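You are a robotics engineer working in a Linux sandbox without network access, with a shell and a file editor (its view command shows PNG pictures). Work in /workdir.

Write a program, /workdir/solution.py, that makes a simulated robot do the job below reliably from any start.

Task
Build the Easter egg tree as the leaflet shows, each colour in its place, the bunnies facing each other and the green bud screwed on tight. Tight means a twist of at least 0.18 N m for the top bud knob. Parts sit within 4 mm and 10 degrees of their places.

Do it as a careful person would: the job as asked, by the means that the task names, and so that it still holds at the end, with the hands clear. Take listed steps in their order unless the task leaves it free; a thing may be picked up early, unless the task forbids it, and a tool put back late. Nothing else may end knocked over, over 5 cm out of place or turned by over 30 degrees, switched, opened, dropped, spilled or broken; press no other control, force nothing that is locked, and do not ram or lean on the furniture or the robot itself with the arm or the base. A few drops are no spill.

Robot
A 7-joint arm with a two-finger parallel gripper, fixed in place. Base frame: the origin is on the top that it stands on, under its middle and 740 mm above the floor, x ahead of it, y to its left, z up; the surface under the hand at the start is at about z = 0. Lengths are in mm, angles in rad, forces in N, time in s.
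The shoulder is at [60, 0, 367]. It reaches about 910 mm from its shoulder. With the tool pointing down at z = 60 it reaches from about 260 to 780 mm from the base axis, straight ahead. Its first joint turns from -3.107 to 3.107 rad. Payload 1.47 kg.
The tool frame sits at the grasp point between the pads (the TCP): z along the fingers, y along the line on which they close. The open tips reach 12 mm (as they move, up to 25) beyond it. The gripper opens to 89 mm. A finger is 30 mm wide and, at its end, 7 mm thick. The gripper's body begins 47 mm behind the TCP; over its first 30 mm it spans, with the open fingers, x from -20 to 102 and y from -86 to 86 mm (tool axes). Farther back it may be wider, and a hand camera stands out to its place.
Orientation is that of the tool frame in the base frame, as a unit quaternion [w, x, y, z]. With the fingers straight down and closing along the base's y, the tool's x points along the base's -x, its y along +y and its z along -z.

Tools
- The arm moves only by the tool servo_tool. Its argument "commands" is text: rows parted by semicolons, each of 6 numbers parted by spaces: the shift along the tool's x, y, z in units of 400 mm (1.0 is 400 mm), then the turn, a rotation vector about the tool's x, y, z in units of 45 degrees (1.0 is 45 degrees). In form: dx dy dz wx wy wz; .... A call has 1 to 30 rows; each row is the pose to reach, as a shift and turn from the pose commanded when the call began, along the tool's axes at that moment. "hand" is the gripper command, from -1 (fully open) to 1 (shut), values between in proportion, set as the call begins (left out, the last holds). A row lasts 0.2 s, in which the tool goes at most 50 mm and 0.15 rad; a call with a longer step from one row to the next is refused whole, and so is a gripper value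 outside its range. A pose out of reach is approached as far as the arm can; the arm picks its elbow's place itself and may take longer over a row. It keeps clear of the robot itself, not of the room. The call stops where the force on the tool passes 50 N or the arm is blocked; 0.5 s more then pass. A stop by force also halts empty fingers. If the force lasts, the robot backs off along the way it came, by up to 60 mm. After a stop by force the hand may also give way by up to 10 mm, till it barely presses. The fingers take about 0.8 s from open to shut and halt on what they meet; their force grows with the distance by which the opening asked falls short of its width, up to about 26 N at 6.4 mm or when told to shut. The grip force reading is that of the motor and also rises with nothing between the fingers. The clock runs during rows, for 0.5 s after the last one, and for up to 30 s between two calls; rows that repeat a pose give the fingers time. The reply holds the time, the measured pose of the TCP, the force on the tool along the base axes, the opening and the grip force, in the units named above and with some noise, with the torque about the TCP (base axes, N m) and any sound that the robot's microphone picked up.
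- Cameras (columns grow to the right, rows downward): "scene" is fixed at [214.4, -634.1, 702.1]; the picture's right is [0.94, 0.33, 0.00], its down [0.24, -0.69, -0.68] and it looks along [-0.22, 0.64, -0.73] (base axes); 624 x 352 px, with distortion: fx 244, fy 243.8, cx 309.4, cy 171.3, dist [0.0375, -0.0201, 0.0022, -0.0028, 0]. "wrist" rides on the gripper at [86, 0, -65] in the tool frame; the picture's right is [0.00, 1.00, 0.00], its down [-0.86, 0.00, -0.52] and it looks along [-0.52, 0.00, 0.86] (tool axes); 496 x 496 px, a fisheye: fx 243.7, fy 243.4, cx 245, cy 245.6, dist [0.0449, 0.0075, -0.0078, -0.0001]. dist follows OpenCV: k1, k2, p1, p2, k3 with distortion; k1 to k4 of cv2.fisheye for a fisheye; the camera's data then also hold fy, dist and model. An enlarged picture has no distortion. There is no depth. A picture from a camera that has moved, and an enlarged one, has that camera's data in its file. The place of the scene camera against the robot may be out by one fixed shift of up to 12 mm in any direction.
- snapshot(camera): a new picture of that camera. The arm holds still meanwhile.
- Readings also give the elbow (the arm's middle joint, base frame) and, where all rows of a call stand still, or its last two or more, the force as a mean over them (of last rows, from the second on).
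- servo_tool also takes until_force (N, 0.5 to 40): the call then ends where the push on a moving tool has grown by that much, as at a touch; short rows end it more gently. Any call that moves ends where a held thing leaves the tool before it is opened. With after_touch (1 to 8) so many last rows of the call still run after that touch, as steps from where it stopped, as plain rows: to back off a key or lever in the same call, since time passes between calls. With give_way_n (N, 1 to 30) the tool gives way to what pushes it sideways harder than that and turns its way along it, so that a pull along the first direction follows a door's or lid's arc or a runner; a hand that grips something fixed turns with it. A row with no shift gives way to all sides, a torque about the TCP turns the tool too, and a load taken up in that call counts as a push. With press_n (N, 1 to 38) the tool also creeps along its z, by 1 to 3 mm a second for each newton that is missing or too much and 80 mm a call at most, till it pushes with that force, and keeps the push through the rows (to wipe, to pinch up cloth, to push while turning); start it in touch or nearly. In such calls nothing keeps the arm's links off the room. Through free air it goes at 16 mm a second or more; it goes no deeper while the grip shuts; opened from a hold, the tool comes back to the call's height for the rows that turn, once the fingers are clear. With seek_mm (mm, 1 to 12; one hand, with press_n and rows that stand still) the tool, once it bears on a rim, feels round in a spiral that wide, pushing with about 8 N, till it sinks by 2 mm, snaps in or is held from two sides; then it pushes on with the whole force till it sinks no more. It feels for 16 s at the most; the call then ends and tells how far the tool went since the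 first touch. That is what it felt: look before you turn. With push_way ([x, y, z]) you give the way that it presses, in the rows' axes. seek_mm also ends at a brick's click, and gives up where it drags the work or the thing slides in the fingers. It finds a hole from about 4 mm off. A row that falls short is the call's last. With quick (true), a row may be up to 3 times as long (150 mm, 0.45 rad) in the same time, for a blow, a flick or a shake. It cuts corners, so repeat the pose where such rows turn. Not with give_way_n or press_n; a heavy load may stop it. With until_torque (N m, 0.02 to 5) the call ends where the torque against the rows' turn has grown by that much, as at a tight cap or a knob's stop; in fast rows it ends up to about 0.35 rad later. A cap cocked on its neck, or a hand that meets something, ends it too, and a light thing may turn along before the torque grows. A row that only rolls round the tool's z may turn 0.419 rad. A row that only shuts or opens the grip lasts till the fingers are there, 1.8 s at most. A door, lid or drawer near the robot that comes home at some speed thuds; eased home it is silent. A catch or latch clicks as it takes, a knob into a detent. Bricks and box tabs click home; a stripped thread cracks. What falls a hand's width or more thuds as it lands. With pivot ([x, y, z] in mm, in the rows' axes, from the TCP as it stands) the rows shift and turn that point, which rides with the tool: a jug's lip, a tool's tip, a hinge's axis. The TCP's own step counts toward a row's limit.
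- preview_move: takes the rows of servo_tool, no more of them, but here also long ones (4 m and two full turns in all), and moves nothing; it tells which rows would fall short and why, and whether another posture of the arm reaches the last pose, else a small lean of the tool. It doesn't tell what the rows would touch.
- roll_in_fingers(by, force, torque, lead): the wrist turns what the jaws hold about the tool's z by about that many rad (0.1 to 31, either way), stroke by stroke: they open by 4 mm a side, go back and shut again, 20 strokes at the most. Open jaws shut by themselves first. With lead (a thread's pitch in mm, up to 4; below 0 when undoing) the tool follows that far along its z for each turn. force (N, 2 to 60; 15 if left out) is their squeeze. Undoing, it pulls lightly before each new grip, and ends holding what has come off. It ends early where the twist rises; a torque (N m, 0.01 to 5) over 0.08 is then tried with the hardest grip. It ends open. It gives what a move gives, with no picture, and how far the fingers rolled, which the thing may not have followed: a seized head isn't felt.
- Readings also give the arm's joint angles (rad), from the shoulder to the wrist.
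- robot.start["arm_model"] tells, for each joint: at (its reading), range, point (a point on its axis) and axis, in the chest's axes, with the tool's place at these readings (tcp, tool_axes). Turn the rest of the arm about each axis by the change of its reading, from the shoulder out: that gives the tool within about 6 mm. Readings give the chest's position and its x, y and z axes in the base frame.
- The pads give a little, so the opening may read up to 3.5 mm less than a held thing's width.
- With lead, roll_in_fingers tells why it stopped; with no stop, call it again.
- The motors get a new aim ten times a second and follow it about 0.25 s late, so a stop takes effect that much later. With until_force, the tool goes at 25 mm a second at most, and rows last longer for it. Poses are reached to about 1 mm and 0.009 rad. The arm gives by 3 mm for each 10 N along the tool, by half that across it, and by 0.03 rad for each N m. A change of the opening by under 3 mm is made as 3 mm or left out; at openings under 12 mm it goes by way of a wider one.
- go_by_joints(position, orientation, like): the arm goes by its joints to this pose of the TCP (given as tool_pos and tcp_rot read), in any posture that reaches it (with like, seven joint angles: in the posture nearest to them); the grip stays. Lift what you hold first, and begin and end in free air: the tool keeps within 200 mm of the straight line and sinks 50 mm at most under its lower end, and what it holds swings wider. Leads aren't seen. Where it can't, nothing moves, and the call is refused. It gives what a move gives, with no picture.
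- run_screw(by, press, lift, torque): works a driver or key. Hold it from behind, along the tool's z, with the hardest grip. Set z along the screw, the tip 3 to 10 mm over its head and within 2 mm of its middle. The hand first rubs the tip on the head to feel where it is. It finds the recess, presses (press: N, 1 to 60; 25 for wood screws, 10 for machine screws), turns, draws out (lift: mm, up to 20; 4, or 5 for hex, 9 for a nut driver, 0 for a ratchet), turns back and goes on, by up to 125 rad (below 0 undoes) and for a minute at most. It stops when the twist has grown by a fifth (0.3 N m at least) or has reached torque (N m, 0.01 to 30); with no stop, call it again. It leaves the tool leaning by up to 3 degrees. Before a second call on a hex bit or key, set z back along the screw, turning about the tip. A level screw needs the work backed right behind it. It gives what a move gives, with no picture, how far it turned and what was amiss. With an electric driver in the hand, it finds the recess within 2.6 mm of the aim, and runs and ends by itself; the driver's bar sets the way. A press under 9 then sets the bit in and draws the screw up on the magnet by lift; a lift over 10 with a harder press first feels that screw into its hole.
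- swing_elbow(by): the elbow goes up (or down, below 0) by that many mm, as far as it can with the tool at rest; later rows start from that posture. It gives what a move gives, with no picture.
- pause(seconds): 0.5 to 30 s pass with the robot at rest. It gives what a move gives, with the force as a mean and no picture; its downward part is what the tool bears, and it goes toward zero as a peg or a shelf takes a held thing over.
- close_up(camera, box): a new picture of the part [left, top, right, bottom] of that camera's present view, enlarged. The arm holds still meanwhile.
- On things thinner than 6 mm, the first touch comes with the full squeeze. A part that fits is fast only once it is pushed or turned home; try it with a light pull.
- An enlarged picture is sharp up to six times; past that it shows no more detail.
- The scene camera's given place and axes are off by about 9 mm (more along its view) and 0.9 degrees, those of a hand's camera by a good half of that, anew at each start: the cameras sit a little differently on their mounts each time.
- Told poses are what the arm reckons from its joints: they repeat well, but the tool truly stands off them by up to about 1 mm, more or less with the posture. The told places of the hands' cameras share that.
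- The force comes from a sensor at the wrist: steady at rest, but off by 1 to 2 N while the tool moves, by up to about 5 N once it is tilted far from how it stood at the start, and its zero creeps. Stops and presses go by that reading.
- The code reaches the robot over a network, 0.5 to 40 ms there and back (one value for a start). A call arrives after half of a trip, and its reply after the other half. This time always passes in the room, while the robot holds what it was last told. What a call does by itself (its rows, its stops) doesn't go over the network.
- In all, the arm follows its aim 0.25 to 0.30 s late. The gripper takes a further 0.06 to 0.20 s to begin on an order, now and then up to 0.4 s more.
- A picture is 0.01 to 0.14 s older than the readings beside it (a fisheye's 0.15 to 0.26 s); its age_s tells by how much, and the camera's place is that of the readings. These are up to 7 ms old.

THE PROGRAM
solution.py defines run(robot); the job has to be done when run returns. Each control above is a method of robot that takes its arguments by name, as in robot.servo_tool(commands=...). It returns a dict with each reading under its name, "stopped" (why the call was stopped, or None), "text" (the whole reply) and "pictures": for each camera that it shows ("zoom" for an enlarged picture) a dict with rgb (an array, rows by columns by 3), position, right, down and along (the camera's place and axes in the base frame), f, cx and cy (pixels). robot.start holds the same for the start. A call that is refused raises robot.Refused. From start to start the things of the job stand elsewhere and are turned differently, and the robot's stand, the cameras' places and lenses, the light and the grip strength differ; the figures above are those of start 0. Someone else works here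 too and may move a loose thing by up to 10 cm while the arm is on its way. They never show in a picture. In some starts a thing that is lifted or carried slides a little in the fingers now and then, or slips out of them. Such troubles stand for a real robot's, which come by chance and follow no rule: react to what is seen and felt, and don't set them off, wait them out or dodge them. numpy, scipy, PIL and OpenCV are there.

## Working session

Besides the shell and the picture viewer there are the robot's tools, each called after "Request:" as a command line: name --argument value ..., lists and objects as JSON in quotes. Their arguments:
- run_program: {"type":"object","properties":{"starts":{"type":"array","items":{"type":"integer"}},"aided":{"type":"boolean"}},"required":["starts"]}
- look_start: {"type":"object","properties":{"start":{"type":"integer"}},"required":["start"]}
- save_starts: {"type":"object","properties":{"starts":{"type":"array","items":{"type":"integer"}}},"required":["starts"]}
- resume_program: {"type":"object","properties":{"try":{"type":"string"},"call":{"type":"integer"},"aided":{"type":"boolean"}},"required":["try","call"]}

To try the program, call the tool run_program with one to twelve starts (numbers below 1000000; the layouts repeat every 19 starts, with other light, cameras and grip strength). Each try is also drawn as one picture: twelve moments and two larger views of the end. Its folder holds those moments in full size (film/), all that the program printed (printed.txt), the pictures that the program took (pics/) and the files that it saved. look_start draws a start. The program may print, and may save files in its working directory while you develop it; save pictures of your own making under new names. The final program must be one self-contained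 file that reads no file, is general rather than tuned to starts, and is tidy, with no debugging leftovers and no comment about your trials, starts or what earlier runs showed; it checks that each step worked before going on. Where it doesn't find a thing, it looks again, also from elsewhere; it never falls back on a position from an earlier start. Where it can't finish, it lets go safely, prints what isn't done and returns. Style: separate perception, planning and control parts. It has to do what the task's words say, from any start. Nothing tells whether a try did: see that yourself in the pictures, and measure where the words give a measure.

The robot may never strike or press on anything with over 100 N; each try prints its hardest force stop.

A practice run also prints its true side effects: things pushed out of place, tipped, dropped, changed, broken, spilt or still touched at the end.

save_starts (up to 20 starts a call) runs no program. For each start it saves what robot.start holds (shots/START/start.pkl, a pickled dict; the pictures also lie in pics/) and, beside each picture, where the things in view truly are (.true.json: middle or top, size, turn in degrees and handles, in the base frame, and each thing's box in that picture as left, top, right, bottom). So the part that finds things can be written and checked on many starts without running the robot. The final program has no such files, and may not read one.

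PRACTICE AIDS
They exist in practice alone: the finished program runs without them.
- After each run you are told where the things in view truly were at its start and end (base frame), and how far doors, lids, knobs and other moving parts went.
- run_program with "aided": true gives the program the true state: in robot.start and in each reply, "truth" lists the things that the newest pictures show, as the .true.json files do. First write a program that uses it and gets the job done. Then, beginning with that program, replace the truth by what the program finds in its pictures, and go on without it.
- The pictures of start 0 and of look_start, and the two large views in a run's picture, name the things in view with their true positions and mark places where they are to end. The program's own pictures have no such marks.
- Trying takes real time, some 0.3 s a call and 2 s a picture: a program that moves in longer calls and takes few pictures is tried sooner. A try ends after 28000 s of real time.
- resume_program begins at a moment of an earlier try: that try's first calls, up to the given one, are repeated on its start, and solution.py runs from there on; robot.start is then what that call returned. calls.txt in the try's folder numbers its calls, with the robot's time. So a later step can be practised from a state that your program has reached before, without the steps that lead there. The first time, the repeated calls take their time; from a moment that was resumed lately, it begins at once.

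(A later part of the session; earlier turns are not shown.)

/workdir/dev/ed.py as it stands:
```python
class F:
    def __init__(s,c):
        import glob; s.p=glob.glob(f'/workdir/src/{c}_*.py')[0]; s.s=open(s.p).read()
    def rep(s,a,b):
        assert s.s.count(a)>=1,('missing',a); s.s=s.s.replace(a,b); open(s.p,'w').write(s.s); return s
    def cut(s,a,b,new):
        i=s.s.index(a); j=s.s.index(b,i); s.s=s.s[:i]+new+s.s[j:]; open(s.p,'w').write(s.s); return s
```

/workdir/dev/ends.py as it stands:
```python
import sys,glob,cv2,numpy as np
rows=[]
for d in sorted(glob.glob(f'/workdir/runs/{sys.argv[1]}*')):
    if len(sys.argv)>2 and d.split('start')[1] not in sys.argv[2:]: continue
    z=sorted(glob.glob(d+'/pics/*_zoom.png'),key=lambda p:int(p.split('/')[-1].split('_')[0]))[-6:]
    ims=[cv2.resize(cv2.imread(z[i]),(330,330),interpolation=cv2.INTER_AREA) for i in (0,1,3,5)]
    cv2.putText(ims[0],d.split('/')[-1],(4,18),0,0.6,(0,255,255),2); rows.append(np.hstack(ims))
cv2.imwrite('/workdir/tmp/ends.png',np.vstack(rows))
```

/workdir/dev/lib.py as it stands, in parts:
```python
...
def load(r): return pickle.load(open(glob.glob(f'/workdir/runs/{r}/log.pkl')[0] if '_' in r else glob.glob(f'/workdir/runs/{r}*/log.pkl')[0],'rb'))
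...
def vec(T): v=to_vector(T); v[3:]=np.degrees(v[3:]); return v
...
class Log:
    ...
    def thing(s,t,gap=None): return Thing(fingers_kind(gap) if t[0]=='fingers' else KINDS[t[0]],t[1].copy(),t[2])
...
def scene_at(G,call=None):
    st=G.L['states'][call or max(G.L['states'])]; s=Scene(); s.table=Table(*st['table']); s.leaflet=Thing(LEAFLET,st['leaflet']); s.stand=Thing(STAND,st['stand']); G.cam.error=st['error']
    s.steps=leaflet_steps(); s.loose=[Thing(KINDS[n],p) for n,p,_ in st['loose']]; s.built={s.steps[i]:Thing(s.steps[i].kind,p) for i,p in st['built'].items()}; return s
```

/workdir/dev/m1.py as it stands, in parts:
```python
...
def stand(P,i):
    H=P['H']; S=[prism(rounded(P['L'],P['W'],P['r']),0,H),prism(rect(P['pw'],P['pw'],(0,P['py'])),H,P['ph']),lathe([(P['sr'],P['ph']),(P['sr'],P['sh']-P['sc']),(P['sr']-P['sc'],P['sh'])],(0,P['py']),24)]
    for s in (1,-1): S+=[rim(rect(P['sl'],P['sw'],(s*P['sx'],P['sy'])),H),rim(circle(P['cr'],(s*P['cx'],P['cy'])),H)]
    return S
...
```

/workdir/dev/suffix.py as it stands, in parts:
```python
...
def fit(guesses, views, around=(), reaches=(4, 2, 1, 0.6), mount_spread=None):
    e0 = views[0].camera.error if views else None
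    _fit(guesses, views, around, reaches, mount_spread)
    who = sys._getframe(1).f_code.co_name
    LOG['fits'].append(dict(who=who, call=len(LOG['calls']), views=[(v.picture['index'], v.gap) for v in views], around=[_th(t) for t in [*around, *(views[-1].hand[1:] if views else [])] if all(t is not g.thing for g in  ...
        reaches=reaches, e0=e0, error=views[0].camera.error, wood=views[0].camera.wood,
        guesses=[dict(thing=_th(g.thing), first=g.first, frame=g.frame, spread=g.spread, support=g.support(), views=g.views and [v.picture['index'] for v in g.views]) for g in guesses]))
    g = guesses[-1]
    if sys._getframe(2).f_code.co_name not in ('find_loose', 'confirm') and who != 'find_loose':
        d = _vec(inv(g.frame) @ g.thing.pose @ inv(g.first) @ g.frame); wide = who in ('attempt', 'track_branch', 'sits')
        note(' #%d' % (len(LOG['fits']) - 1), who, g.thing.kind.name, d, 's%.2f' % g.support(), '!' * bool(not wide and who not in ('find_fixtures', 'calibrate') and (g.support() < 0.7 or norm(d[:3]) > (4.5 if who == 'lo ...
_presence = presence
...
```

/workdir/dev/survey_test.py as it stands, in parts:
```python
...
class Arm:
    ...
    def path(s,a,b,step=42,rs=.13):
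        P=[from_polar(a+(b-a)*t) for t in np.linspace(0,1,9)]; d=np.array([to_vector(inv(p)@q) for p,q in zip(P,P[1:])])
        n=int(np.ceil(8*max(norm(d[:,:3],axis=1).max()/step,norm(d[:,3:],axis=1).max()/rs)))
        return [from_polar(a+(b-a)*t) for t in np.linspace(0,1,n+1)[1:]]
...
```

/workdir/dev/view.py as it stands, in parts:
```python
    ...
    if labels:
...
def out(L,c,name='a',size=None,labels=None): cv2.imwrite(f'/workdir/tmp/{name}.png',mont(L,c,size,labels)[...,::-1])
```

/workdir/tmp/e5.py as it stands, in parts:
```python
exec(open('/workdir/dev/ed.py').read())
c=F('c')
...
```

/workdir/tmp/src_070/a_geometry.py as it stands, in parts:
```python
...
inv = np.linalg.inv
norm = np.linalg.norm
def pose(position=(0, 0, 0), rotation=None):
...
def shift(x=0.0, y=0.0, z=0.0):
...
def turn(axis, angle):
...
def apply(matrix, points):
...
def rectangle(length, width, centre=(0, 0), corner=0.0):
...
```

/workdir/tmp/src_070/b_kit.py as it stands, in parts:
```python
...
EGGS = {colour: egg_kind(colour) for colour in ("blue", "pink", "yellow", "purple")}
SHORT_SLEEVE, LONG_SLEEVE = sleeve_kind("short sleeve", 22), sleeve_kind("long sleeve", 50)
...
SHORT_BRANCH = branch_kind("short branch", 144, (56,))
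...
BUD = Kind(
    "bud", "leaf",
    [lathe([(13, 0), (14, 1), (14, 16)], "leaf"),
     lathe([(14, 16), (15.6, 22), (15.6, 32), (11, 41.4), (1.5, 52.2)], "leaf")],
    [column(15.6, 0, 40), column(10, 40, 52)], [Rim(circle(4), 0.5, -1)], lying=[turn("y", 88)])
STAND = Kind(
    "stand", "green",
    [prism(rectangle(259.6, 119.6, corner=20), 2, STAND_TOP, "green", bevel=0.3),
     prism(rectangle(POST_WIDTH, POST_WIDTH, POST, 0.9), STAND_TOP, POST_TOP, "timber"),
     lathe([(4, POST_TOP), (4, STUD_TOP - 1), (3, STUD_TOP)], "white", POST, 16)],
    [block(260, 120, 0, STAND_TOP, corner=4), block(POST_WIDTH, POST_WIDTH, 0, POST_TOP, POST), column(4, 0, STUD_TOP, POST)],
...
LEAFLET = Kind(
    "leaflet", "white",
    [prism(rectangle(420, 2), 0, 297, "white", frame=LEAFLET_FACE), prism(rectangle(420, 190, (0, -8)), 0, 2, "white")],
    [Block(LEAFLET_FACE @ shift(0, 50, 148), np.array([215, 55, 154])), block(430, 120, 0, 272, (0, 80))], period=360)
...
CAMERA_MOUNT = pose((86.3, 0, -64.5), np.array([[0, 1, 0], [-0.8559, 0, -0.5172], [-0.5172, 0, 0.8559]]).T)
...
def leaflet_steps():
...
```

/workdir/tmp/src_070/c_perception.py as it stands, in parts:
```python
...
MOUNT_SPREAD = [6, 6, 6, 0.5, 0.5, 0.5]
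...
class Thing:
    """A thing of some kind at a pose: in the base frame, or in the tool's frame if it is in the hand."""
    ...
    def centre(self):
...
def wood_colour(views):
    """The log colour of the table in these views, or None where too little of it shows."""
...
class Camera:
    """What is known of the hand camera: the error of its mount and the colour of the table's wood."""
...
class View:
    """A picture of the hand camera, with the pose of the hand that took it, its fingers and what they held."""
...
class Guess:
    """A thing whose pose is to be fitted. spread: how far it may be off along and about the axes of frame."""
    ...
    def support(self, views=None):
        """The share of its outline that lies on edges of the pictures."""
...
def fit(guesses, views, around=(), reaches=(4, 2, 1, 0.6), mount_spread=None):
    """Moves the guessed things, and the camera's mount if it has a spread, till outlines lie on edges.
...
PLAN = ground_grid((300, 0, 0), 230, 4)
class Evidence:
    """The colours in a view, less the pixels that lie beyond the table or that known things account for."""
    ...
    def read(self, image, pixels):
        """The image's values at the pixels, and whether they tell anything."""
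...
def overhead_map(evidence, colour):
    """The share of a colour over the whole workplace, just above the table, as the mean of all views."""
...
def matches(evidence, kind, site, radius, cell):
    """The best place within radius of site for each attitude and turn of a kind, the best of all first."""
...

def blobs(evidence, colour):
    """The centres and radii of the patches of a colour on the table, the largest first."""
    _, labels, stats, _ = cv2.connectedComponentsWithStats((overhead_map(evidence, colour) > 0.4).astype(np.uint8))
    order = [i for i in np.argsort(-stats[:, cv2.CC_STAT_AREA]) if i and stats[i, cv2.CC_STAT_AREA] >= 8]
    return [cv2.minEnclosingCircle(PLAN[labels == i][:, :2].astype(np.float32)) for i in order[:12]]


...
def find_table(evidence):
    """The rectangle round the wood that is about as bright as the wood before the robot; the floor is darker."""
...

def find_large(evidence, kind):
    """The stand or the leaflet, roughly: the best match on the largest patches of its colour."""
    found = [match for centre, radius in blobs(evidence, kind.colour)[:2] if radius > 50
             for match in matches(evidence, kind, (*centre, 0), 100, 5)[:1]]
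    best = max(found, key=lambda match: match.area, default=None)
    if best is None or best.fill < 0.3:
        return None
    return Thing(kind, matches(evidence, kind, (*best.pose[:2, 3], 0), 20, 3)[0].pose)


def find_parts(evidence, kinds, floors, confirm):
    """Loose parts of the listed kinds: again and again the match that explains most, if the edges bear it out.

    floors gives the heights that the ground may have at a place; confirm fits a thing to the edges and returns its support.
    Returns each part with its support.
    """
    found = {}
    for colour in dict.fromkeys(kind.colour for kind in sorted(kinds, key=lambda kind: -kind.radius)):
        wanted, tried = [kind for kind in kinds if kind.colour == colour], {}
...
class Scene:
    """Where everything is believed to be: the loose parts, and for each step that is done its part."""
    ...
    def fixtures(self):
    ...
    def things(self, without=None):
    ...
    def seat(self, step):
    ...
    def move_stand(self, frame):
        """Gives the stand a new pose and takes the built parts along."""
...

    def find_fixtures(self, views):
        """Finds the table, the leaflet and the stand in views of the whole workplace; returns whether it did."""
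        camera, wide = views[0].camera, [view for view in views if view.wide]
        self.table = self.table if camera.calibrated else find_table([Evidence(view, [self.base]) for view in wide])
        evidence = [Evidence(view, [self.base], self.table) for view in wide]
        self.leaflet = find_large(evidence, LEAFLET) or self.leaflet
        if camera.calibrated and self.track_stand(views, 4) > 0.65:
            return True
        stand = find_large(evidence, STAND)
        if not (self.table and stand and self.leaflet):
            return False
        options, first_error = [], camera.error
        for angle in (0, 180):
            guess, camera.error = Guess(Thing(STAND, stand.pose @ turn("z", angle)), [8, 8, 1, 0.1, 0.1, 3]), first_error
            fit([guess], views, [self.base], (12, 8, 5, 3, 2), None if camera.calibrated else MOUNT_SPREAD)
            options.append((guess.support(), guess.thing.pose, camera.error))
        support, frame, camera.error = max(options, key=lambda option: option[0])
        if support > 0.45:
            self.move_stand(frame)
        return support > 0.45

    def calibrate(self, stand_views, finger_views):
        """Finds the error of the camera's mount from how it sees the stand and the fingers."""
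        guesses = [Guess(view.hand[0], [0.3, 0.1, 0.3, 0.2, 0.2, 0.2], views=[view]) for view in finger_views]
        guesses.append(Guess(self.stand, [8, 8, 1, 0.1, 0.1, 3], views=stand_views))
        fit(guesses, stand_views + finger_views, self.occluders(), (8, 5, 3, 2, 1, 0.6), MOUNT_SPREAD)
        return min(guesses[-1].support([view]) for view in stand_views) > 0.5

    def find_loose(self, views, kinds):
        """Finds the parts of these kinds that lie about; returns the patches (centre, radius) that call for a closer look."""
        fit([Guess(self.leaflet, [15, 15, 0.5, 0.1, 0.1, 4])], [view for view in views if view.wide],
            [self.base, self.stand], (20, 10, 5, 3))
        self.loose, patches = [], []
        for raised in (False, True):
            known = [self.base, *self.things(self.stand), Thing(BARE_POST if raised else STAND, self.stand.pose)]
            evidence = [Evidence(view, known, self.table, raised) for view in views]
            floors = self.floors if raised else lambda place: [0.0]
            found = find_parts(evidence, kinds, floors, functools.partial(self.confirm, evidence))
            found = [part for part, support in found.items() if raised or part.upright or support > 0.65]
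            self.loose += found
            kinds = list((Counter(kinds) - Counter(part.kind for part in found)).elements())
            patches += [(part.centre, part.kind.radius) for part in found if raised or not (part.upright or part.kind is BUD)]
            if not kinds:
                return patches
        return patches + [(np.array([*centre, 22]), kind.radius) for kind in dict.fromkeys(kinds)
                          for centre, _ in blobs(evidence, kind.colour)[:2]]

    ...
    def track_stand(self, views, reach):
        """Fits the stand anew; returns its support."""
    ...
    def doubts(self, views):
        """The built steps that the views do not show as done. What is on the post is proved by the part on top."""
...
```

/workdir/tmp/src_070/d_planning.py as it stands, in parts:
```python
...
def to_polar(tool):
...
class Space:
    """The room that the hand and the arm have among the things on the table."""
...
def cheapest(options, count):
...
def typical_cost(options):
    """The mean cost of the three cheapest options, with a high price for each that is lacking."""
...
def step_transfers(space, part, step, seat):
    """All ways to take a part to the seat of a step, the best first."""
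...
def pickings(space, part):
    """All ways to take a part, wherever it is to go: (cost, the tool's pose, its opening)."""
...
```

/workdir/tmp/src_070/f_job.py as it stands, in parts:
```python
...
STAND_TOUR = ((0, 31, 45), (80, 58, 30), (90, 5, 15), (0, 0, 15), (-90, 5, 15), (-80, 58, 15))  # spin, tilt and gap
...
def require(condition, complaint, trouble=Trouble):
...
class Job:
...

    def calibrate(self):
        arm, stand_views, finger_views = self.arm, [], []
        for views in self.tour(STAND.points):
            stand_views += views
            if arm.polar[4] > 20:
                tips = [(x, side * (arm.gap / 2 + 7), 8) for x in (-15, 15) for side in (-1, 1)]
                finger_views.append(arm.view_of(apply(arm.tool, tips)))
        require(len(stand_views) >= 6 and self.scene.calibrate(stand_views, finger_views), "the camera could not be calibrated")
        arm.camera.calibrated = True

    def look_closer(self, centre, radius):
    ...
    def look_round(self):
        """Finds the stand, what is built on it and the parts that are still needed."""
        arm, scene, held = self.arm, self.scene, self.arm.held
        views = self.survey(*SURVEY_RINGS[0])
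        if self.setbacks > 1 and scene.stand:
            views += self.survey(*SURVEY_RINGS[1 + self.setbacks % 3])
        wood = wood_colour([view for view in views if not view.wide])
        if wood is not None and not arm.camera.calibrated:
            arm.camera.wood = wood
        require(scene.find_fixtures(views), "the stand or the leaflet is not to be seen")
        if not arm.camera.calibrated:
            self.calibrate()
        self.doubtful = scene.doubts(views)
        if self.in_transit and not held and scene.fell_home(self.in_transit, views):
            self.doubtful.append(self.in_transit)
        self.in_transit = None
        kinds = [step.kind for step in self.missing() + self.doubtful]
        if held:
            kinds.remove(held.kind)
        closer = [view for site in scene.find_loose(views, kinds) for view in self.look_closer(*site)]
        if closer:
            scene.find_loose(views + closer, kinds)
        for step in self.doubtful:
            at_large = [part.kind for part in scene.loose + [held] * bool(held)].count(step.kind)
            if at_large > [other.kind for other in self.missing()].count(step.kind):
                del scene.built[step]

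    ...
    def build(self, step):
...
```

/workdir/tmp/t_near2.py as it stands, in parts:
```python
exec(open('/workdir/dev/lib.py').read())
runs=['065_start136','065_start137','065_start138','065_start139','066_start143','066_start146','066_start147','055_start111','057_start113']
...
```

View /workdir/runs/070_start160/film.png

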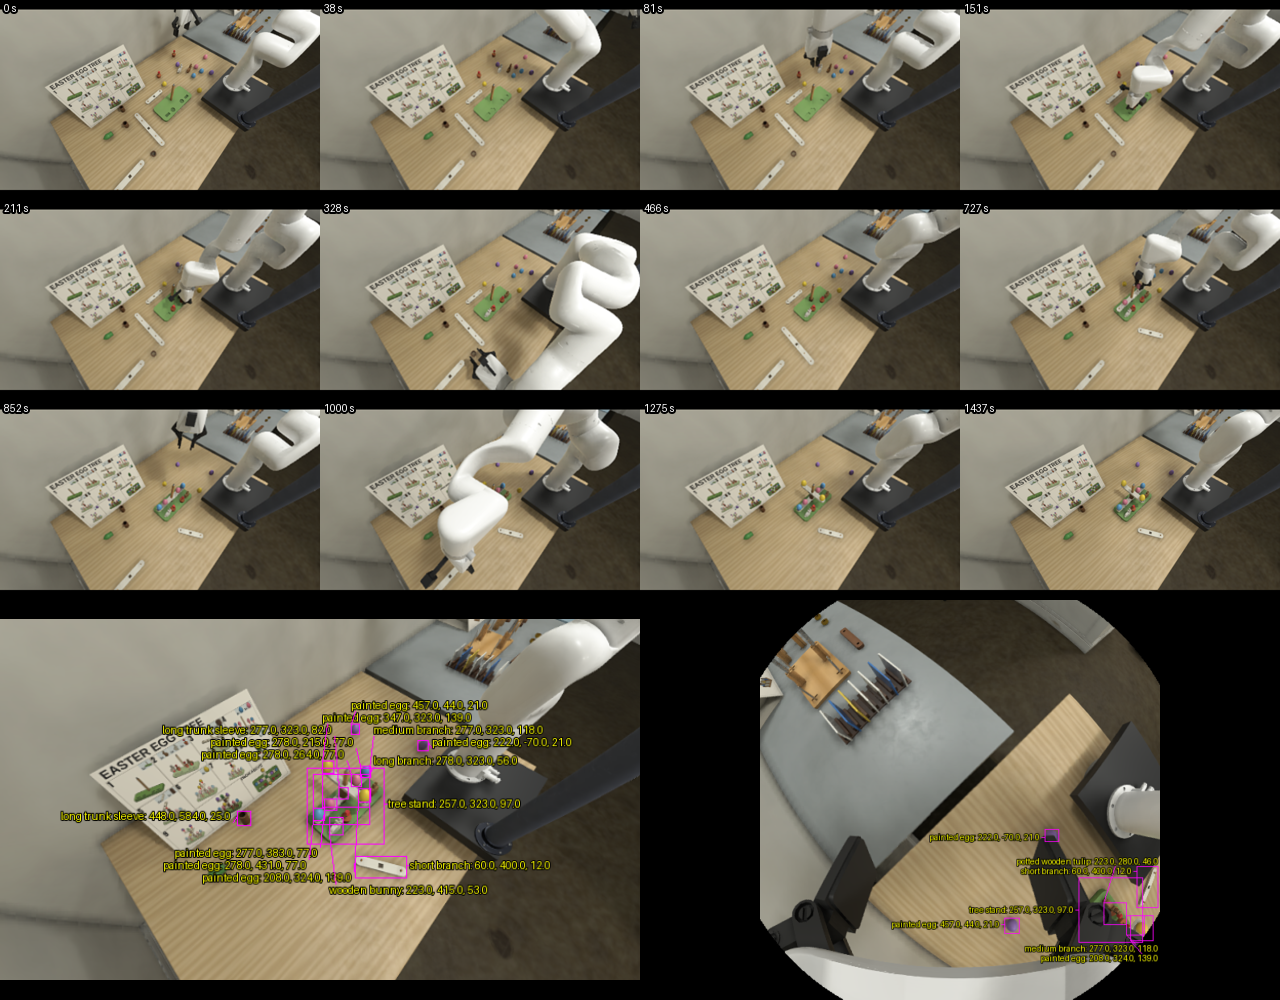

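```bash
cd /workdir; grep "plan .*long sleeve\|MOVE\|PUT\|TROUBLE" runs/066_start141/notes.txt | cut -c1-150; tail -150 runs/070_start160/calls.txt | awk '{printf "%s ", substr($4,1,4)}'
```

```text
[69] TROUBLE in command a move was refused: it found no way there; nothing moved
[69] TROUBLE in command a move was refused: it found no way there; nothing moved
[69] TROUBLE in command a move was refused: it found no way there; nothing moved
[69] TROUBLE in command a move was refused: it found no way there; nothing moved
[312] TROUBLE in command a move was refused: it found no way there; nothing moved
[543] plan long sleeve  c5.0 hold (0, 0, 38) [ 57 699  51 -72  45] [ 55 390 107 109  45] 
[709] plan long sleeve  c0.1 hold (0, 0, 30) [ 65 692  43  -5   0] [ 56 389 160  34   0] 
[810] PUT DOWN bud
[846] PUT DOWN bud
clos prev serv snap clos clos prev serv serv snap clos clos prev serv snap clos clos prev serv snap clos clos prev serv snap clos clos prev serv snap clos clos prev serv snap clos clos prev serv prev serv prev serv prev serv prev serv prev serv prev serv prev serv prev serv prev serv prev serv prev serv prev serv serv snap clos clos prev serv snap clos clos prev serv snap clos clos prev serv snap clos clos prev serv snap clos clos prev serv snap clos clos prev serv snap clos clos prev prev prev prev prev prev prev serv prev prev prev prev prev prev prev serv swin serv serv snap clos clos prev serv snap clos clos prev serv snap clos clos prev serv snap clos clos prev serv snap clos clos prev serv snap clos clos prev serv prev serv prev serv 
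```

```bash
cd /workdir && cat > dev/poses.py <<'EOF'
exec(open('/workdir/dev/lib.py').read())
import json
d=glob.glob(f'/workdir/runs/{sys.argv[1]}*')[0]
calls=[l.split() for l in open(d+'/calls.txt') if l.split()[-1] in('snapshot','close_up')]
js=sorted(glob.glob(d+'/pics/*.json'),key=lambda p:int(p.split('/')[-1].split('_')[0])); js=js[len(js)-len(calls):]
last=None
for c,p in zip(calls,js):
    if int(sys.argv[2])<=int(c[0])<=int(sys.argv[3]):
        j=json.load(open(p))
        if 'wrist' in p:
            T=pose(j['position'],np.c_[j['right'],j['down'],j['along']])@inv(CAMERA_MOUNT); u,_,v=np.linalg.svd(T[:3,:3]); T[:3,:3]=u@v
            if to_polar(T)[2]<320: print(c[0],c[1].split('.')[0]+'s',p.split('/')[-1].split('_')[0],*to_polar(T).round().astype(int)[:5],end=' | ')
EOF
python3 dev/poses.py 070_start160 520 900
cat > tmp/t_160.py <<'EOF'
exec(open('/workdir/dev/lib.py').read())
G=Log('066_start141'); ks=sorted(G.L['states']); s0=scene_at(G,ks[0]); s=scene_at(G,ks[-1])
print('\nleaflet',vec(s0.leaflet.pose),vec(s.leaflet.pose))
s.built={k:v for k,v in s.built.items() if s.steps.index(k)<14}; print([k.kind.name for k in s.built][-4:])
sl=min((p for p in s0.loose if p.kind is LONG_SLEEVE),key=lambda p:norm(p.centre[:2]-[448,584]))
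s.loose=[sl]+[p for p in s0.loose if p.kind in(BUD,EGGS['purple'])]+[Thing(SHORT_BRANCH,shift(60,400)@turn('z',30))]
print('sleeve in leaflet frame',apply(inv(s.leaflet.pose),sl.centre))
step=s.steps[14]; sp=Space(s.things(sl),s.table)
T=step_transfers(sp,sl,step,s.seat(step)); print(len(T),[(round(t.cost,1),to_polar(t.start@t.grasp).round()[:5].tolist()) for t in T[:3]])
for name,sp in (('now',sp),('start',Space(s0.fixtures(),s0.table)),('noleaf',Space([s0.stand],s0.table))):
    P=cheapest(pickings(sp,sl),None); print(name,len(P),typical_cost(P),[(round(c,1),to_polar(t).round()[3:5].tolist()) for c,t,_ in P[:6]])
EOF
python3 tmp/t_160.py
```

```text
520 683s 567 61 444 107 29 -12 | 530 697s 578 61 444 130 30 -12 | 539 708s 587 -8 288 93 8 -12 | 551 725s 599 50 341 270 -140 -9 | 555 728s 604 50 341 132 -140 -9 | 558 730s 607 50 341 111 -140 -10 | 568 746s 617 50 340 132 -140 -9 | 577 757s 626 11 252 94 -10 -12 | 591 778s 641 63 487 268 27 -11 | 595 782s 645 64 486 132 27 -11 | 598 784s 648 63 486 108 26 -12 | 605 795s 655 63 486 129 27 -12 | 614 806s 664 -9 234 93 -21 -12 | 626 822s 677 44 308 269 -104 -10 | 630 826s 681 44 309 134 -105 -9 | 633 828s 684 45 308 114 -105 -10 | 644 844s 695 44 307 130 -104 -10 | 653 857s 705 67 684 112 -67 55 | 664 873s 716 62 414 260 -122 55 | 667 875s 719 57 392 254 -117 55 | 679 901s 732 57 392 275 -117 55 | 689 913s 742 84 733 95 8 12 | 759 1002s 814 83 716 94 8 12 | 765 1009s 820 83 720 29 8 12 | 769 1014s 824 83 717 68 8 12 | 774 1021s 829 59 324 238 -59 13 | 777 1025s 832 66 402 238 -65 12 | 788 1048s 843 63 364 254 -63 13 | 797 1061s 853 37 434 95 -22 -12 | 811 1084s 867 66 354 269 114 -12 | 815 1087s 871 66 354 190 115 -12 | 818 1089s 874 66 356 169 114 -12 | 829 1106s 885 66 355 192 114 -12 | 839 1118s 896 42 190 94 -27 -12 | 852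 1137s 909 48 434 270 -63 -9 | 856 1140s 913 48 433 196 -63 -8 | 859 1142s 916 48 432 174 -63 -9 | 870 1158s 927 48 434 193 -63 -8 | 
leaflet [588.62 569.68   1.39  -0.02   0.06 -89.79] [588.62 569.68   1.39  -0.02   0.06 -89.79]
['long sleeve', 'medium branch', 'yellow egg', 'yellow egg']
sleeve in leaflet frame [ -14.01 -141.07   23.03]
180 [(np.float64(0.5), [56.0, 698.0, 42.0, -26.0, 12.0]), (np.float64(0.5), [56.0, 698.0, 42.0, -11.0, 12.0]), (np.float64(0.6), [56.0, 700.0, 43.0, 94.0, 0.0])]
now 171 0.2560789862087991 [(np.float64(0.1), [-26.0, 12.0]), (np.float64(0.1), [-11.0, 12.0]), (np.float64(0.5), [94.0, 0.0]), (np.float64(0.5), [-87.0, 12.0]), (np.float64(0.6), [-11.0, 12.0]), (np.float64(0.6), [-26.0, 12.0])]
start 181 0.2560789862087991 [(np.float64(0.1), [-26.0, 12.0]), (np.float64(0.1), [-11.0, 12.0]), (np.float64(0.5), [94.0, 0.0]), (np.float64(0.5), [-87.0, 12.0]), (np.float64(0.6), [-11.0, 12.0]), (np.float64(0.6), [-26.0, 12.0])]
noleaf 292 0.012712582351648037 [(np.float64(0.0), [-11.0, 0.0]), (np.float64(0.0), [34.0, 0.0]), (np.float64(0.0), [19.0, 0.0]), (np.float64(0.0), [-41.0, 0.0]), (np.float64(0.0), [4.0, 0.0]), (np.float64(0.1), [-26.0, 0.0])]
```

```bash
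cd /workdir && cat > dev/pics.py <<'EOF'
import json
class Pics:
    """Views from the pics folder of a try of the final build."""
    def __init__(s,run):
        s.d=glob.glob(f'/workdir/runs/{run}*')[0]; s.cam=Camera()
        calls=[l.split() for l in open(s.d+'/calls.txt') if l.split()[-1] in('snapshot','close_up')]
        js=sorted(glob.glob(s.d+'/pics/*.json'),key=lambda p:int(p.split('/')[-1].split('_')[0])); s.files=dict(zip([int(c[0]) for c in calls],js[len(js)-len(calls):]))
    def view(s,call,gap=88.8):
        p=json.load(open(s.files[call])); p['rgb']=cv2.imread(s.files[call][:-4]+'png')[...,::-1].copy(); return View(s.cam,p,gap)
    def surveys(s):
        ks=sorted(s.files); out=[]
        for k in ks:
            if 'wrist' in s.files[k] and k+1 in s.files and k+2 in s.files and 'zoom' in s.files[k+2]:
                if out and k-out[-1][-1]<22: out[-1]+=[k,k+1,k+2]
                else: out.append([k,k+1,k+2])
        return [o for o in out if len(o)>9]
EOF
cat > tmp/t_160b.py <<'EOF'
exec(open('/workdir/dev/lib.py').read()); exec(open('/workdir/dev/pics.py').read())
P=Pics('070_start160'); S=P.surveys(); print([(x[0],x[-1],len(x)) for x in S])
s=Scene()
for n,calls in enumerate(S):
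    views=[P.view(c) for c in calls]; wide=[v for v in views if v.wide]
    if n==0:
        P.cam.wood=wood_colour([v for v in views if not v.wide]); print(s.find_fixtures(views),vec(P.cam.error),vec(s.table.frame),s.table.half); P.cam.calibrated=True
    ev=[Evidence(v,[s.base],s.table) for v in wide]
    print('blobs',[(np.round(c).tolist(),round(r)) for c,r in blobs(ev,'white')[:3]])
    for c,r in blobs(ev,'white')[:2]:
        if r>50: print('   ',[(vec(m.pose)[[0,1,5]].round().tolist(),round(m.area),round(m.fill,2)) for m in matches(ev,LEAFLET,(*c,0),100,5)[:2]])
    try: L=find_large(ev,LEAFLET)
    except IndexError: print('IndexError'); continue
    if L:
        a=vec(L.pose); g=Guess(L,[15,15,.5,.1,.1,4]); fit([g],wide,[s.base,s.stand],(20,10,5,3)); print(n,a[[0,1,5]],vec(L.pose)[[0,1,5]],g.support())
EOF
time python3 tmp/t_160b.py
```

```text
[(8, 100, 42), (344, 378, 21), (703, 735, 21), (878, 912, 21), (938, 1001, 39), (1029, 1108, 39)]
True [ 4.95  3.5  11.84  0.03 -0.31  0.42] [281.77 329.77   0.     0.     0.     2.1 ] [414.   620.88]
blobs [([344.0, 636.0], 431), ([248.0, 550.0], 124), ([-126.0, 774.0], 138)]
    [([438.0, 700.0, 135.0], -747, np.float32(-0.01)), ([450.0, 742.0, -48.0], -2520, np.float32(-0.02))]
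    [([251.0, 470.0, 122.0], -41003, np.float32(-0.46)), ([355.0, 655.0, -58.0], -66376, np.float32(-0.47))]
blobs [([352.0, 634.0], 424), ([154.0, 574.0], 123), ([140.0, 762.0], 86)]
    [([446.0, 698.0, 135.0], 3295, np.float32(0.03)), ([458.0, 740.0, -48.0], -550, np.float32(-0.01))]
    [([248.0, 479.0, 130.0], -40800, np.float32(-0.46)), ([66.0, 679.0, -55.0], -65896, np.float32(-0.6))]
blobs [([352.0, 636.0], 425), ([-126.0, 778.0], 134), ([140.0, 760.0], 88)]
    [([446.0, 700.0, 135.0], 2403, np.float32(0.02)), ([458.0, 742.0, -48.0], -982, np.float32(-0.01))]
    [([-229.0, 878.0, 90.0], 3669, np.float32(0.91)), ([-213.0, 878.0, -90.0], 3669, np.float32(0.91))]
IndexError
blobs [([352.0, 634.0], 424), ([-126.0, 776.0], 132), ([280.0, 344.0], 120)]
    [([446.0, 703.0, 135.0], 2068, np.float32(0.02)), ([458.0, 740.0, -48.0], -1487, np.float32(-0.02))]
    [([-229.0, 876.0, 90.0], 3530, np.float32(0.87)), ([-213.0, 876.0, -90.0], 3530, np.float32(0.87))]
IndexError
blobs [([298.0, 632.0], 464), ([-99.0, 746.0], 167), ([280.0, 356.0], 132)]
    [([393.0, 725.0, 145.0], -28223, np.float32(-0.3)), ([403.0, 738.0, -40.0], -32665, np.float32(-0.32))]
    [([-207.0, 847.0, 82.0], 1179, np.float32(0.14)), ([-191.0, 845.0, -98.0], 1146, np.float32(0.13))]
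blobs [([296.0, 632.0], 466), ([-124.0, 776.0], 133), ([284.0, 360.0], 96)]
    [([391.0, 725.0, 145.0], -30469, np.float32(-0.28)), ([401.0, 738.0, -40.0], -32401, np.float32(-0.28))]
    [([-227.0, 876.0, 90.0], 3810, np.float32(0.84)), ([-211.0, 876.0, -90.0], 3810, np.float32(0.84))]
IndexError
real	0m20.766s
user	0m22.158s
sys	0m0.334s
```

```bash
cd /workdir && cat > tmp/t_160c.py <<'EOF'
exec(open('/workdir/dev/lib.py').read()); exec(open('/workdir/dev/pics.py').read())
P=Pics('070_start160'); S=P.surveys(); s=Scene()
views=[P.view(c) for c in S[0]]; wide=[v for v in views if v.wide]; print([ (c,to_polar(v.tool).round()[[0,3]].tolist()) for c,v in zip(S[0],views) if v.wide])
views=views[:33]; wide=[v for v in views if v.wide]
P.cam.wood=wood_colour([v for v in views if not v.wide]); print(s.find_fixtures(views),vec(s.leaflet.pose),vec(s.table.frame),s.table.half)
G=Log('066_start141'); t=scene_at(G,min(G.L['states'])).table; print(vec(t.frame),t.half)
ev=[Evidence(v,[s.base],s.table) for v in wide]
m=overhead_map(ev,'white'); im=np.dstack([m*255]*3).astype(np.uint8)
def px(p): return np.round((p[:,:2]-PLAN[0,0,:2])/4).astype(np.int32)
cv2.polylines(im,[px(apply(s.table.frame,np.c_[rectangle(*2*s.table.half),np.zeros(4)]))],True,(255,0,0))
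cv2.polylines(im,[px(apply(t.frame,np.c_[rectangle(*2*t.half),np.zeros(4)]))],True,(0,255,0))
cv2.polylines(im,[px(apply(s.leaflet.pose,np.c_[rectangle(420,200),np.zeros(4)]))],True,(255,255,0))
out([im,wide[7].picture['rgb'],wide[10].picture['rgb']],3,'a',440)
EOF
python3 tmp/t_160c.py
```

```text
[(8, [100.0, 90.0]), (13, [76.0, 90.0]), (18, [52.0, 90.0]), (23, [28.0, 90.0]), (28, [4.0, 90.0]), (33, [-20.0, 90.0]), (39, [-44.0, 90.0]), (44, [-68.0, 90.0]), (50, [-92.0, 90.0]), (55, [-116.0, 90.0]), (63, [-105.0, -90.0]), (70, [59.0, 0.0]), (77, [36.0, 102.0]), (98, [80.0, -102.0])]
True [590.9  586.51   0.44  -0.    -0.   -90.  ] [283.01 330.7    0.     0.     0.     1.9 ] [413.41 618.97]
[285.32 317.78   0.     0.     0.    90.68] [608.45 403.01]
```

View /workdir/tmp/a.png

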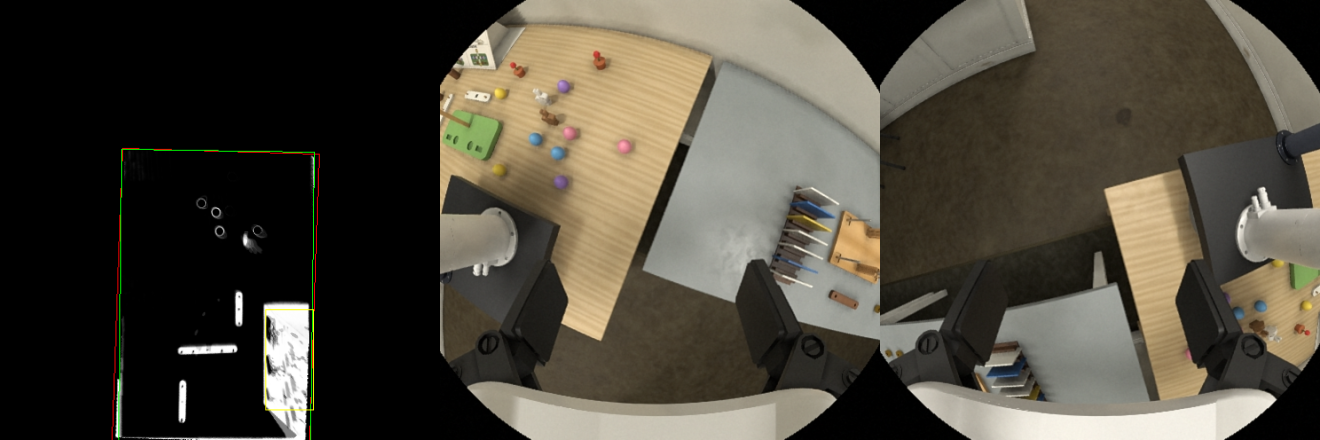

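```bash
cd /workdir && cat > tmp/t_160d.py <<'EOF'
exec(open('/workdir/dev/lib.py').read()); exec(open('/workdir/dev/pics.py').read())
P=Pics('070_start160'); S=P.surveys(); s=Scene(); steps=leaflet_steps()
views=[P.view(c) for c in S[0][:33]]
P.cam.wood=wood_colour([v for v in views if not v.wide]); s.find_fixtures(views)
tour=[c for c in sorted(P.files) if 66<c<103]; groups=[]
for c in tour:
    if 'wrist' in P.files[c]: groups.append([c])
    else: groups[-1].append(c)
sv,fv=[],[]
for g in groups:
    pol=to_polar(P.view(g[0]).tool); gap=min(STAND_TOUR,key=lambda t:abs(t[1]-pol[4]))[2]
    if pol[4]>50 and pol[3]<0: gap=15
    vs=[P.view(c,gap) for c in g]; sv+=vs[:2]; fv+=vs[2:]
print(s.calibrate(sv,fv),vec(P.cam.error)); P.cam.calibrated=True
t=find_table([Evidence(v,[s.base]) for v in views if v.wide]); print('table',vec(s.table.frame),s.table.half,'calibrated',vec(t.frame),t.half)
for n,(calls,nb) in enumerate(zip([S[0][:33]]+S[1:5],(0,5,11,14,14))):
    vs=[P.view(c) for c in calls]
    s.built={st:Thing(st.kind,s.stand.pose@st.seat) for st in steps[:nb]}
    try:
        if n: s.find_fixtures(vs)
    except IndexError: print('IndexError'); continue
    a=vec(s.leaflet.pose)[[0,1,5]]
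    s.find_loose(vs,[st.kind for st in steps[nb:]]); print(n,a,vec(s.leaflet.pose)[[0,1,5]],[(p.centre.round().tolist(),p.upright) for p in s.loose if p.kind is LONG_SLEEVE])
EOF
time python3 tmp/t_160d.py
```

```text
True [ 3.92  2.8  11.61 -0.06 -0.15  0.41]
table [283.01 330.7    0.     0.     0.     1.9 ] [413.41 618.97] calibrated [284.55 320.28   0.     0.     0.    91.5 ] [612.28 405.79]
0 [590.9  586.51 -90.  ] [590.97 571.5  -89.6 ] [([353.0, 629.0, 25.0], np.True_), ([449.0, 585.0, 25.0], np.True_)]
1 [540.81 584.28 102.5 ] [539.76 573.42 100.78] [([353.0, 630.0, 24.0], np.True_), ([449.0, 587.0, 26.0], np.True_)]
2 [539.76 573.42 100.78] [539.89 573.45 100.39] [([447.0, 576.0, 28.0], np.True_)]
3 [540.81 581.28 102.5 ] [540.01 574.49 101.  ] [([447.0, 586.0, 28.0], np.True_)]
4 [540.01 574.49 101.  ] [538.5  572.9  100.74] [([450.0, 587.0, 21.0], np.True_)]
real	1m40.205s
user	1m42.407s
sys	0m1.108s
```

```bash
cd /workdir && python3 - <<'EOF'
exec(open('/workdir/dev/ed.py').read())
c=F('c')
c.cut('def blobs(evidence, colour):','    order = [i for i in np.argsort','''def blobs(evidence, colour, blur=1):
    """The centres and radii of the patches of a colour on the table, the largest first; blur is in cells of the plan."""
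    patches = cv2.blur(overhead_map(evidence, colour), (blur, blur)) > 0.4
    _, labels, stats, _ = cv2.connectedComponentsWithStats(patches.astype(np.uint8))
''')
c.cut('def find_large(evidence, kind):','def find_parts(','''def find_large(evidence, kind):
    """Rough poses for the stand or the leaflet, the best first: its matches on the largest broad patches of its colour."""
    found = [match for centre, radius in blobs(evidence, kind.colour, int(kind.radius / 12))[:2] if radius > 50
             for match in matches(evidence, kind, (*centre, 0), 100, 5)[:1]]
    best = max(found, key=lambda match: match.area, default=None)
    if best is None or best.fill < 0.3 or best.area < kind.radius**2 / 6:
        return []
    return [match.pose for match in matches(evidence, kind, (*best.pose[:2, 3], 0), 20, 3)]


''')
c.cut('    def find_fixtures(self, views):','    def calibrate(self, stand_views','''    def find_table(self, views):
        """Finds the table in views of the whole workplace; returns whether it is known."""
        self.table = find_table([Evidence(view, [self.base]) for view in views if view.wide]) or self.table
        return bool(self.table)

    def find_stand(self, views):
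        """Finds the stand in views of the whole workplace, and at first the camera's mount with it; returns whether it did."""
        camera = views[0].camera
        if camera.calibrated and self.track_stand(views, 4) > 0.65:
            return True
        found = find_large([Evidence(view, [self.base], self.table) for view in views if view.wide], STAND)
        options, first_error = [(0, None, camera.error)], camera.error
        for frame, angle in itertools.product(found[:1], (0, 180)):
            guess, camera.error = Guess(Thing(STAND, frame @ turn("z", angle)), [8, 8, 1, 0.1, 0.1, 3]), first_error
            fit([guess], views, [self.base], (12, 8, 5, 3, 2), None if camera.calibrated else MOUNT_SPREAD)
            options.append((guess.support(), guess.thing.pose, camera.error))
        support, frame, camera.error = max(options, key=lambda option: option[0])
        if support > 0.45:
            self.move_stand(frame)
        return support > 0.45

    def find_leaflet(self, views):
        """Finds the leaflet; once it is known, it counts as moved only if that fits clearly better. Returns whether it is."""
        wide, options = [view for view in views if view.wide], []
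        places = [(frame, 0.15) for frame in find_large([Evidence(view, [self.base], self.table) for view in wide], LEAFLET)]
        for frame, handicap in places + ([(self.leaflet.pose, 0)] if self.leaflet else []):
            guess = Guess(Thing(LEAFLET, frame), [15, 15, 0.5, 0.1, 0.1, 4])
            fit([guess], wide, [self.base, self.stand], (20, 10, 5, 3))
            options.append((guess.support() - handicap, guess.thing))
        _, self.leaflet = max(options, key=lambda option: option[0], default=(0, None))
        return bool(self.leaflet)

''')
c.rep('''        fit([Guess(self.leaflet, [15, 15, 0.5, 0.1, 0.1, 4])], [view for view in views if view.wide],
            [self.base, self.stand], (20, 10, 5, 3))
''','')
f=F('f')
f.rep('''    def calibrate(self):
        arm, stand_views, finger_views = self.arm, [], []
''','''    def calibrate(self, survey):
        """Finds the table, the stand and the leaflet roughly, and then the camera's mount from views round the stand."""
        arm, scene, stand_views, finger_views = self.arm, self.scene, [], []
        wood = wood_colour([view for view in survey if not view.wide])
        if wood is not None:
            arm.camera.wood = wood
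        require(scene.find_table(survey) and scene.find_stand(survey), "the stand is not to be seen")
        require(scene.find_leaflet(survey), "the leaflet is not to be seen")
''').rep('''        require(len(stand_views) >= 6 and self.scene.calibrate(stand_views, finger_views), "the camera could not be calibrated")
        arm.camera.calibrated = True
''','''        require(len(stand_views) >= 6 and scene.calibrate(stand_views, finger_views), "the camera could not be calibrated")
        arm.camera.calibrated = True
        scene.find_table(survey)
''').cut('''        wood = wood_colour([view for view in views if not view.wide])
''','''        self.doubtful = scene.doubts(views)
        if self.in_transit''','''        if arm.camera.calibrated:
            require(scene.find_stand(views), "the stand is not to be seen")
        else:
            self.calibrate(views)
        scene.find_leaflet(views)
''')
EOF
sed -i "s/('find_fixtures', 'calibrate')/('find_stand', 'find_leaflet', 'calibrate')/" dev/suffix.py
cat > tmp/t_leaf.py <<'EOF'
exec(open('/workdir/dev/lib.py').read()); exec(open('/workdir/dev/pics.py').read())
import os
_fit=fit; sup=[]
def fit(g,*a,**k):
    _fit(g,*a,**k)
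    if g[0].thing.kind is LEAFLET: sup.append('%d:%.2f'%(vec(g[0].thing.pose)[5],g[0].support()))
_m=matches; ar=[]
def matches(ev,kind,site,radius,cell):
    r=_m(ev,kind,site,radius,cell)
    if radius==100 and r: ar.append('%.2f/%.2f'%(r[0].area/kind.radius**2,r[0].fill))
    return r
def take(l): r=' '.join(l); l.clear(); return r
for run in sys.argv[1:]:
    P=Pics(run); S=P.surveys(); s=Scene(); first=[c for c in S[0] if c<S[0][0]+75]
    while to_polar(P.view(first[-3]).tool)[2]<385 or abs(to_polar(P.view(first[-3]).tool)[4]-31)>2 or abs(abs(to_polar(P.view(first[-3]).tool)[3])-90)>3: first=first[:-3]
    views=[P.view(c) for c in first]; P.cam.wood=wood_colour([v for v in views if not v.wide])
    ok=s.find_table(views) and s.find_stand(views); a=take(ar); t0=s.table; ok=ok and s.find_leaflet(views)
    print(run,'L%d'%(int(run.split('start')[1])%19),ok,'stand',a,'leaf',take(ar),take(sup),vec(s.leaflet.pose)[[0,1,5]].round(),end=' ')
    if os.path.exists(P.d+'/log.pkl'): st=Log(run).L['states']; st=st[min(st)]; P.cam.error=st['error']; print('was',vec(st['leaflet'])[[0,1,5]].round(),end=' ')
    P.cam.calibrated=True; s.find_table(views); print('dT',(np.sort(s.table.half)-np.sort(t0.half)).round(),np.sort(s.table.half).round())
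    for calls in S[1:3]:
        L=s.leaflet.pose; s.find_leaflet([P.view(c) for c in calls]); print('      later',take(ar),take(sup),vec(inv(L)@s.leaflet.pose)[[0,1,5]].round())
EOF
(python3 tmp/t_leaf.py 070_start160 065_start136 065_start137 065_start138 065_start139 065_start140 065_start153 065_start154 066_start141 066_start142 > tmp/l1.txt 2>&1 &
python3 tmp/t_leaf.py 066_start143 066_start144 066_start145 066_start146 066_start147 055_start110 055_start111 069_start150 068_start151 057_start114 > tmp/l2.txt 2>&1; wait); cat tmp/l1.txt tmp/l2.txt
```

```text
070_start160 L8 True stand 1.14/0.88 leaf 0.97/0.80 -89:0.84 90:0.73 [591. 570. -90.] dT [-8. -8.] [406. 611.]
      later 0.94/0.78 -89:0.84 90:0.74 -89:0.83 [-0. -0.  0.]
      later 0.93/0.78 -89:0.84 90:0.74 -89:0.83 [1. 0. 0.]
065_start136 L3 True stand 1.05/0.85 leaf 1.07/0.82 -88:0.76 91:0.60 [590. 317. -89.] was [589. 318. -89.] dT [-5. -5.] [409. 608.]
065_start137 L4 True stand 0.98/0.82 leaf 1.05/0.80 -0.11/-0.06 -133:0.78 46:0.56 [ 649. -174. -133.] was [ 642. -190. -135.] dT [-8. -3.] [405. 606.]
      later 1.01/0.81 -0.23/-0.18 -134:0.76 45:0.54 -134:0.76 [17.  6. -2.]
      later 1.03/0.82 -0.26/-0.29 -134:0.74 45:0.50 -134:0.76 [ 0. -0.  0.]
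065_start138 L5 True stand 0.99/0.82 leaf 1.02/0.83 -0.32/-0.21 -89:0.75 89:0.64 [590. 370. -90.] was [590. 370. -90.] dT [8. 8.] [408. 609.]
065_start139 L6 True stand 1.01/0.82 leaf 1.08/0.83 -0.46/-0.40 -89:0.77 90:0.59 [587. 278. -89.] was [590. 271. -90.] dT [0. 2.] [409. 609.]
      later 1.07/0.82 -89:0.77 89:0.59 -89:0.78 [ 6.  2. -1.]
065_start140 L7 True stand 1.04/0.84 leaf 1.04/0.84 -90:0.76 89:0.60 [591. 369. -90.] was [590. 370. -90.] dT [ 9. 10.] [409. 608.]
      later 1.10/0.83 -89:0.75 89:0.59 -89:0.76 [-1. -1.  0.]
      later 1.10/0.83 -0.54/-0.47 -89:0.76 90:0.59 -89:0.76 [-0. -0.  0.]
065_start153 L1 True stand 1.00/0.85 leaf 1.00/0.77 -0.20/-0.14 -127:0.74 51:0.59 [ 719.  -81. -128.] was [ 718.  -81. -128.] dT [2. 3.] [407. 609.]
      later 1.00/0.75 -128:0.79 51:0.60 -128:0.80 [ 1. -1. -0.]
065_start154 L2 True stand 1.03/0.83 leaf 0.92/0.74 -0.14/-0.11 -134:0.75 45:0.65 [ 745.  -24. -135.] was [ 744.  -22. -135.] dT [-3. -1.] [406. 608.]
      later 0.88/0.75 -0.15/-0.12 -134:0.78 45:0.68 -134:0.79 [-1. -2.  0.]
066_start141 L8 True stand 1.08/0.82 leaf 0.95/0.82 -89:0.82 89:0.74 [590. 569. -90.] was [589. 570. -90.] dT [3. 2.] [406. 609.]
066_start142 L9 True stand 1.08/0.88 leaf 1.04/0.78 -92:0.77 87:0.62 [569. 469. -93.] was [569. 469. -93.] dT [-2. -2.] [408. 609.]
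      later 1.00/0.78 -92:0.78 86:0.63 -92:0.78 [-0.  0. -0.]
066_start143 L10 True stand 1.07/0.87 leaf 1.01/0.80 -89:0.77 90:0.60 [591. 171. -90.] was [590. 172. -90.] dT [3. 0.] [409. 608.]
      later 1.04/0.80 -89:0.77 90:0.60 -89:0.76 [-0. -1.  0.]
      later 1.01/0.77 -0.23/-0.28 -89:0.69 90:0.51 -89:0.70 [-0. -0.  0.]
066_start144 L11 True stand 1.04/0.85 leaf 1.05/0.83 -89:0.75 90:0.64 [590. 370. -90.] was [588. 371. -90.] dT [ 0. -1.] [408. 608.]
066_start145 L12 True stand 1.07/0.88 leaf 1.09/0.77 -0.28/-0.64 -86:0.78 93:0.57 [570. 232. -87.] was [569. 232. -87.] dT [1. 2.] [406. 608.]
      later 1.10/0.77 -86:0.77 93:0.55 -86:0.76 [-1. -1.  0.]
066_start146 L13 True stand 1.11/0.89 leaf 1.07/0.79 -89:0.79 90:0.58 [589. 174. -90.] was [590. 174. -90.] dT [-7. -7.] [407. 611.]
      later 1.03/0.81 -89:0.78 90:0.58 -89:0.79 [ 0.  0. -0.]
      later 1.01/0.81 -89:0.77 90:0.54 -89:0.79 [ 0. -0. -0.]
066_start147 L14 True stand 1.03/0.83 leaf 0.97/0.84 -89:0.77 90:0.68 [591. 471. -90.] was [591. 471. -90.] dT [ 1. -6.] [407. 609.]
      later 0.95/0.81 -89:0.78 89:0.67 -89:0.81 [ 1.  0. -0.]
055_start110 L15 True stand 1.13/0.88 leaf 1.04/0.84 -90:0.77 89:0.62 [595. 391. -90.] was [593. 393. -90.] dT [-2. -5.] [406. 607.]
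      later 1.04/0.85 -90:0.76 89:0.61 -90:0.76 [-1. -2.  0.]
055_start111 L16 True stand 1.04/0.84 leaf 1.00/0.81 -89:0.81 90:0.59 [589. 171. -90.] was [589. 171. -90.] dT [3. 5.] [406. 608.]
069_start150 L17 True stand 1.08/0.89 leaf 1.14/0.79 0.00/0.00 -89:0.77 89:0.66 [577. 390. -90.] was [576. 390. -90.] dT [-12.  -8.] [406. 608.]
      later 1.08/0.81 -0.02/-0.01 -89:0.77 90:0.64 -89:0.78 [-0. -1.  0.]
068_start151 L18 True stand 1.05/0.86 leaf 1.02/0.76 -90:0.78 89:0.58 [589. 270. -91.] was [587. 271. -90.] dT [-3. -4.] [408. 608.]
      later 1.03/0.76 -90:0.77 89:0.57 -90:0.78 [-1. -1.  0.]
057_start114 L0 True stand 1.07/0.85 leaf 1.07/0.81 -89:0.79 90:0.63 [589. 374. -90.] was [590. 372. -90.] dT [ 1. -1.] [409. 608.]
```

```bash
cd /workdir && python3 - <<'EOF'
exec(open('/workdir/dev/ed.py').read())
F('c').rep('places = [(frame, 0.15) for frame','places = [(frame, 0.05) for frame')
exec(open('/workdir/dev/lib.py').read()); exec(open('/workdir/dev/pics.py').read())
P=Pics('070_start160'); print([k for k in P.files if 686<k<775 and not 700<k<740])
out([P.view(c).picture['rgb'] for c in (689,690,759,760)],4,'a',330)
EOF
sed -n 686,700p runs/070_start160/calls.txt | tr '\n' ';'
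```

```text
[689, 690, 759, 760, 765, 766, 769, 770, 774]
686 906.5 s preview_move;687 911.5 s servo_tool;688 913.1 s servo_tool;689 913.1 s snapshot;690 913.1 s close_up;691 915.0 s servo_tool;692 916.4 s servo_tool;693 917.7 s servo_tool;694 919.1 s servo_tool;695 922.2 s servo_tool;696 923.4 s servo_tool;697 927.1 s servo_tool;698 927.2 s preview_move;699 929.8 s servo_tool;700 929.8 s preview_move;
```

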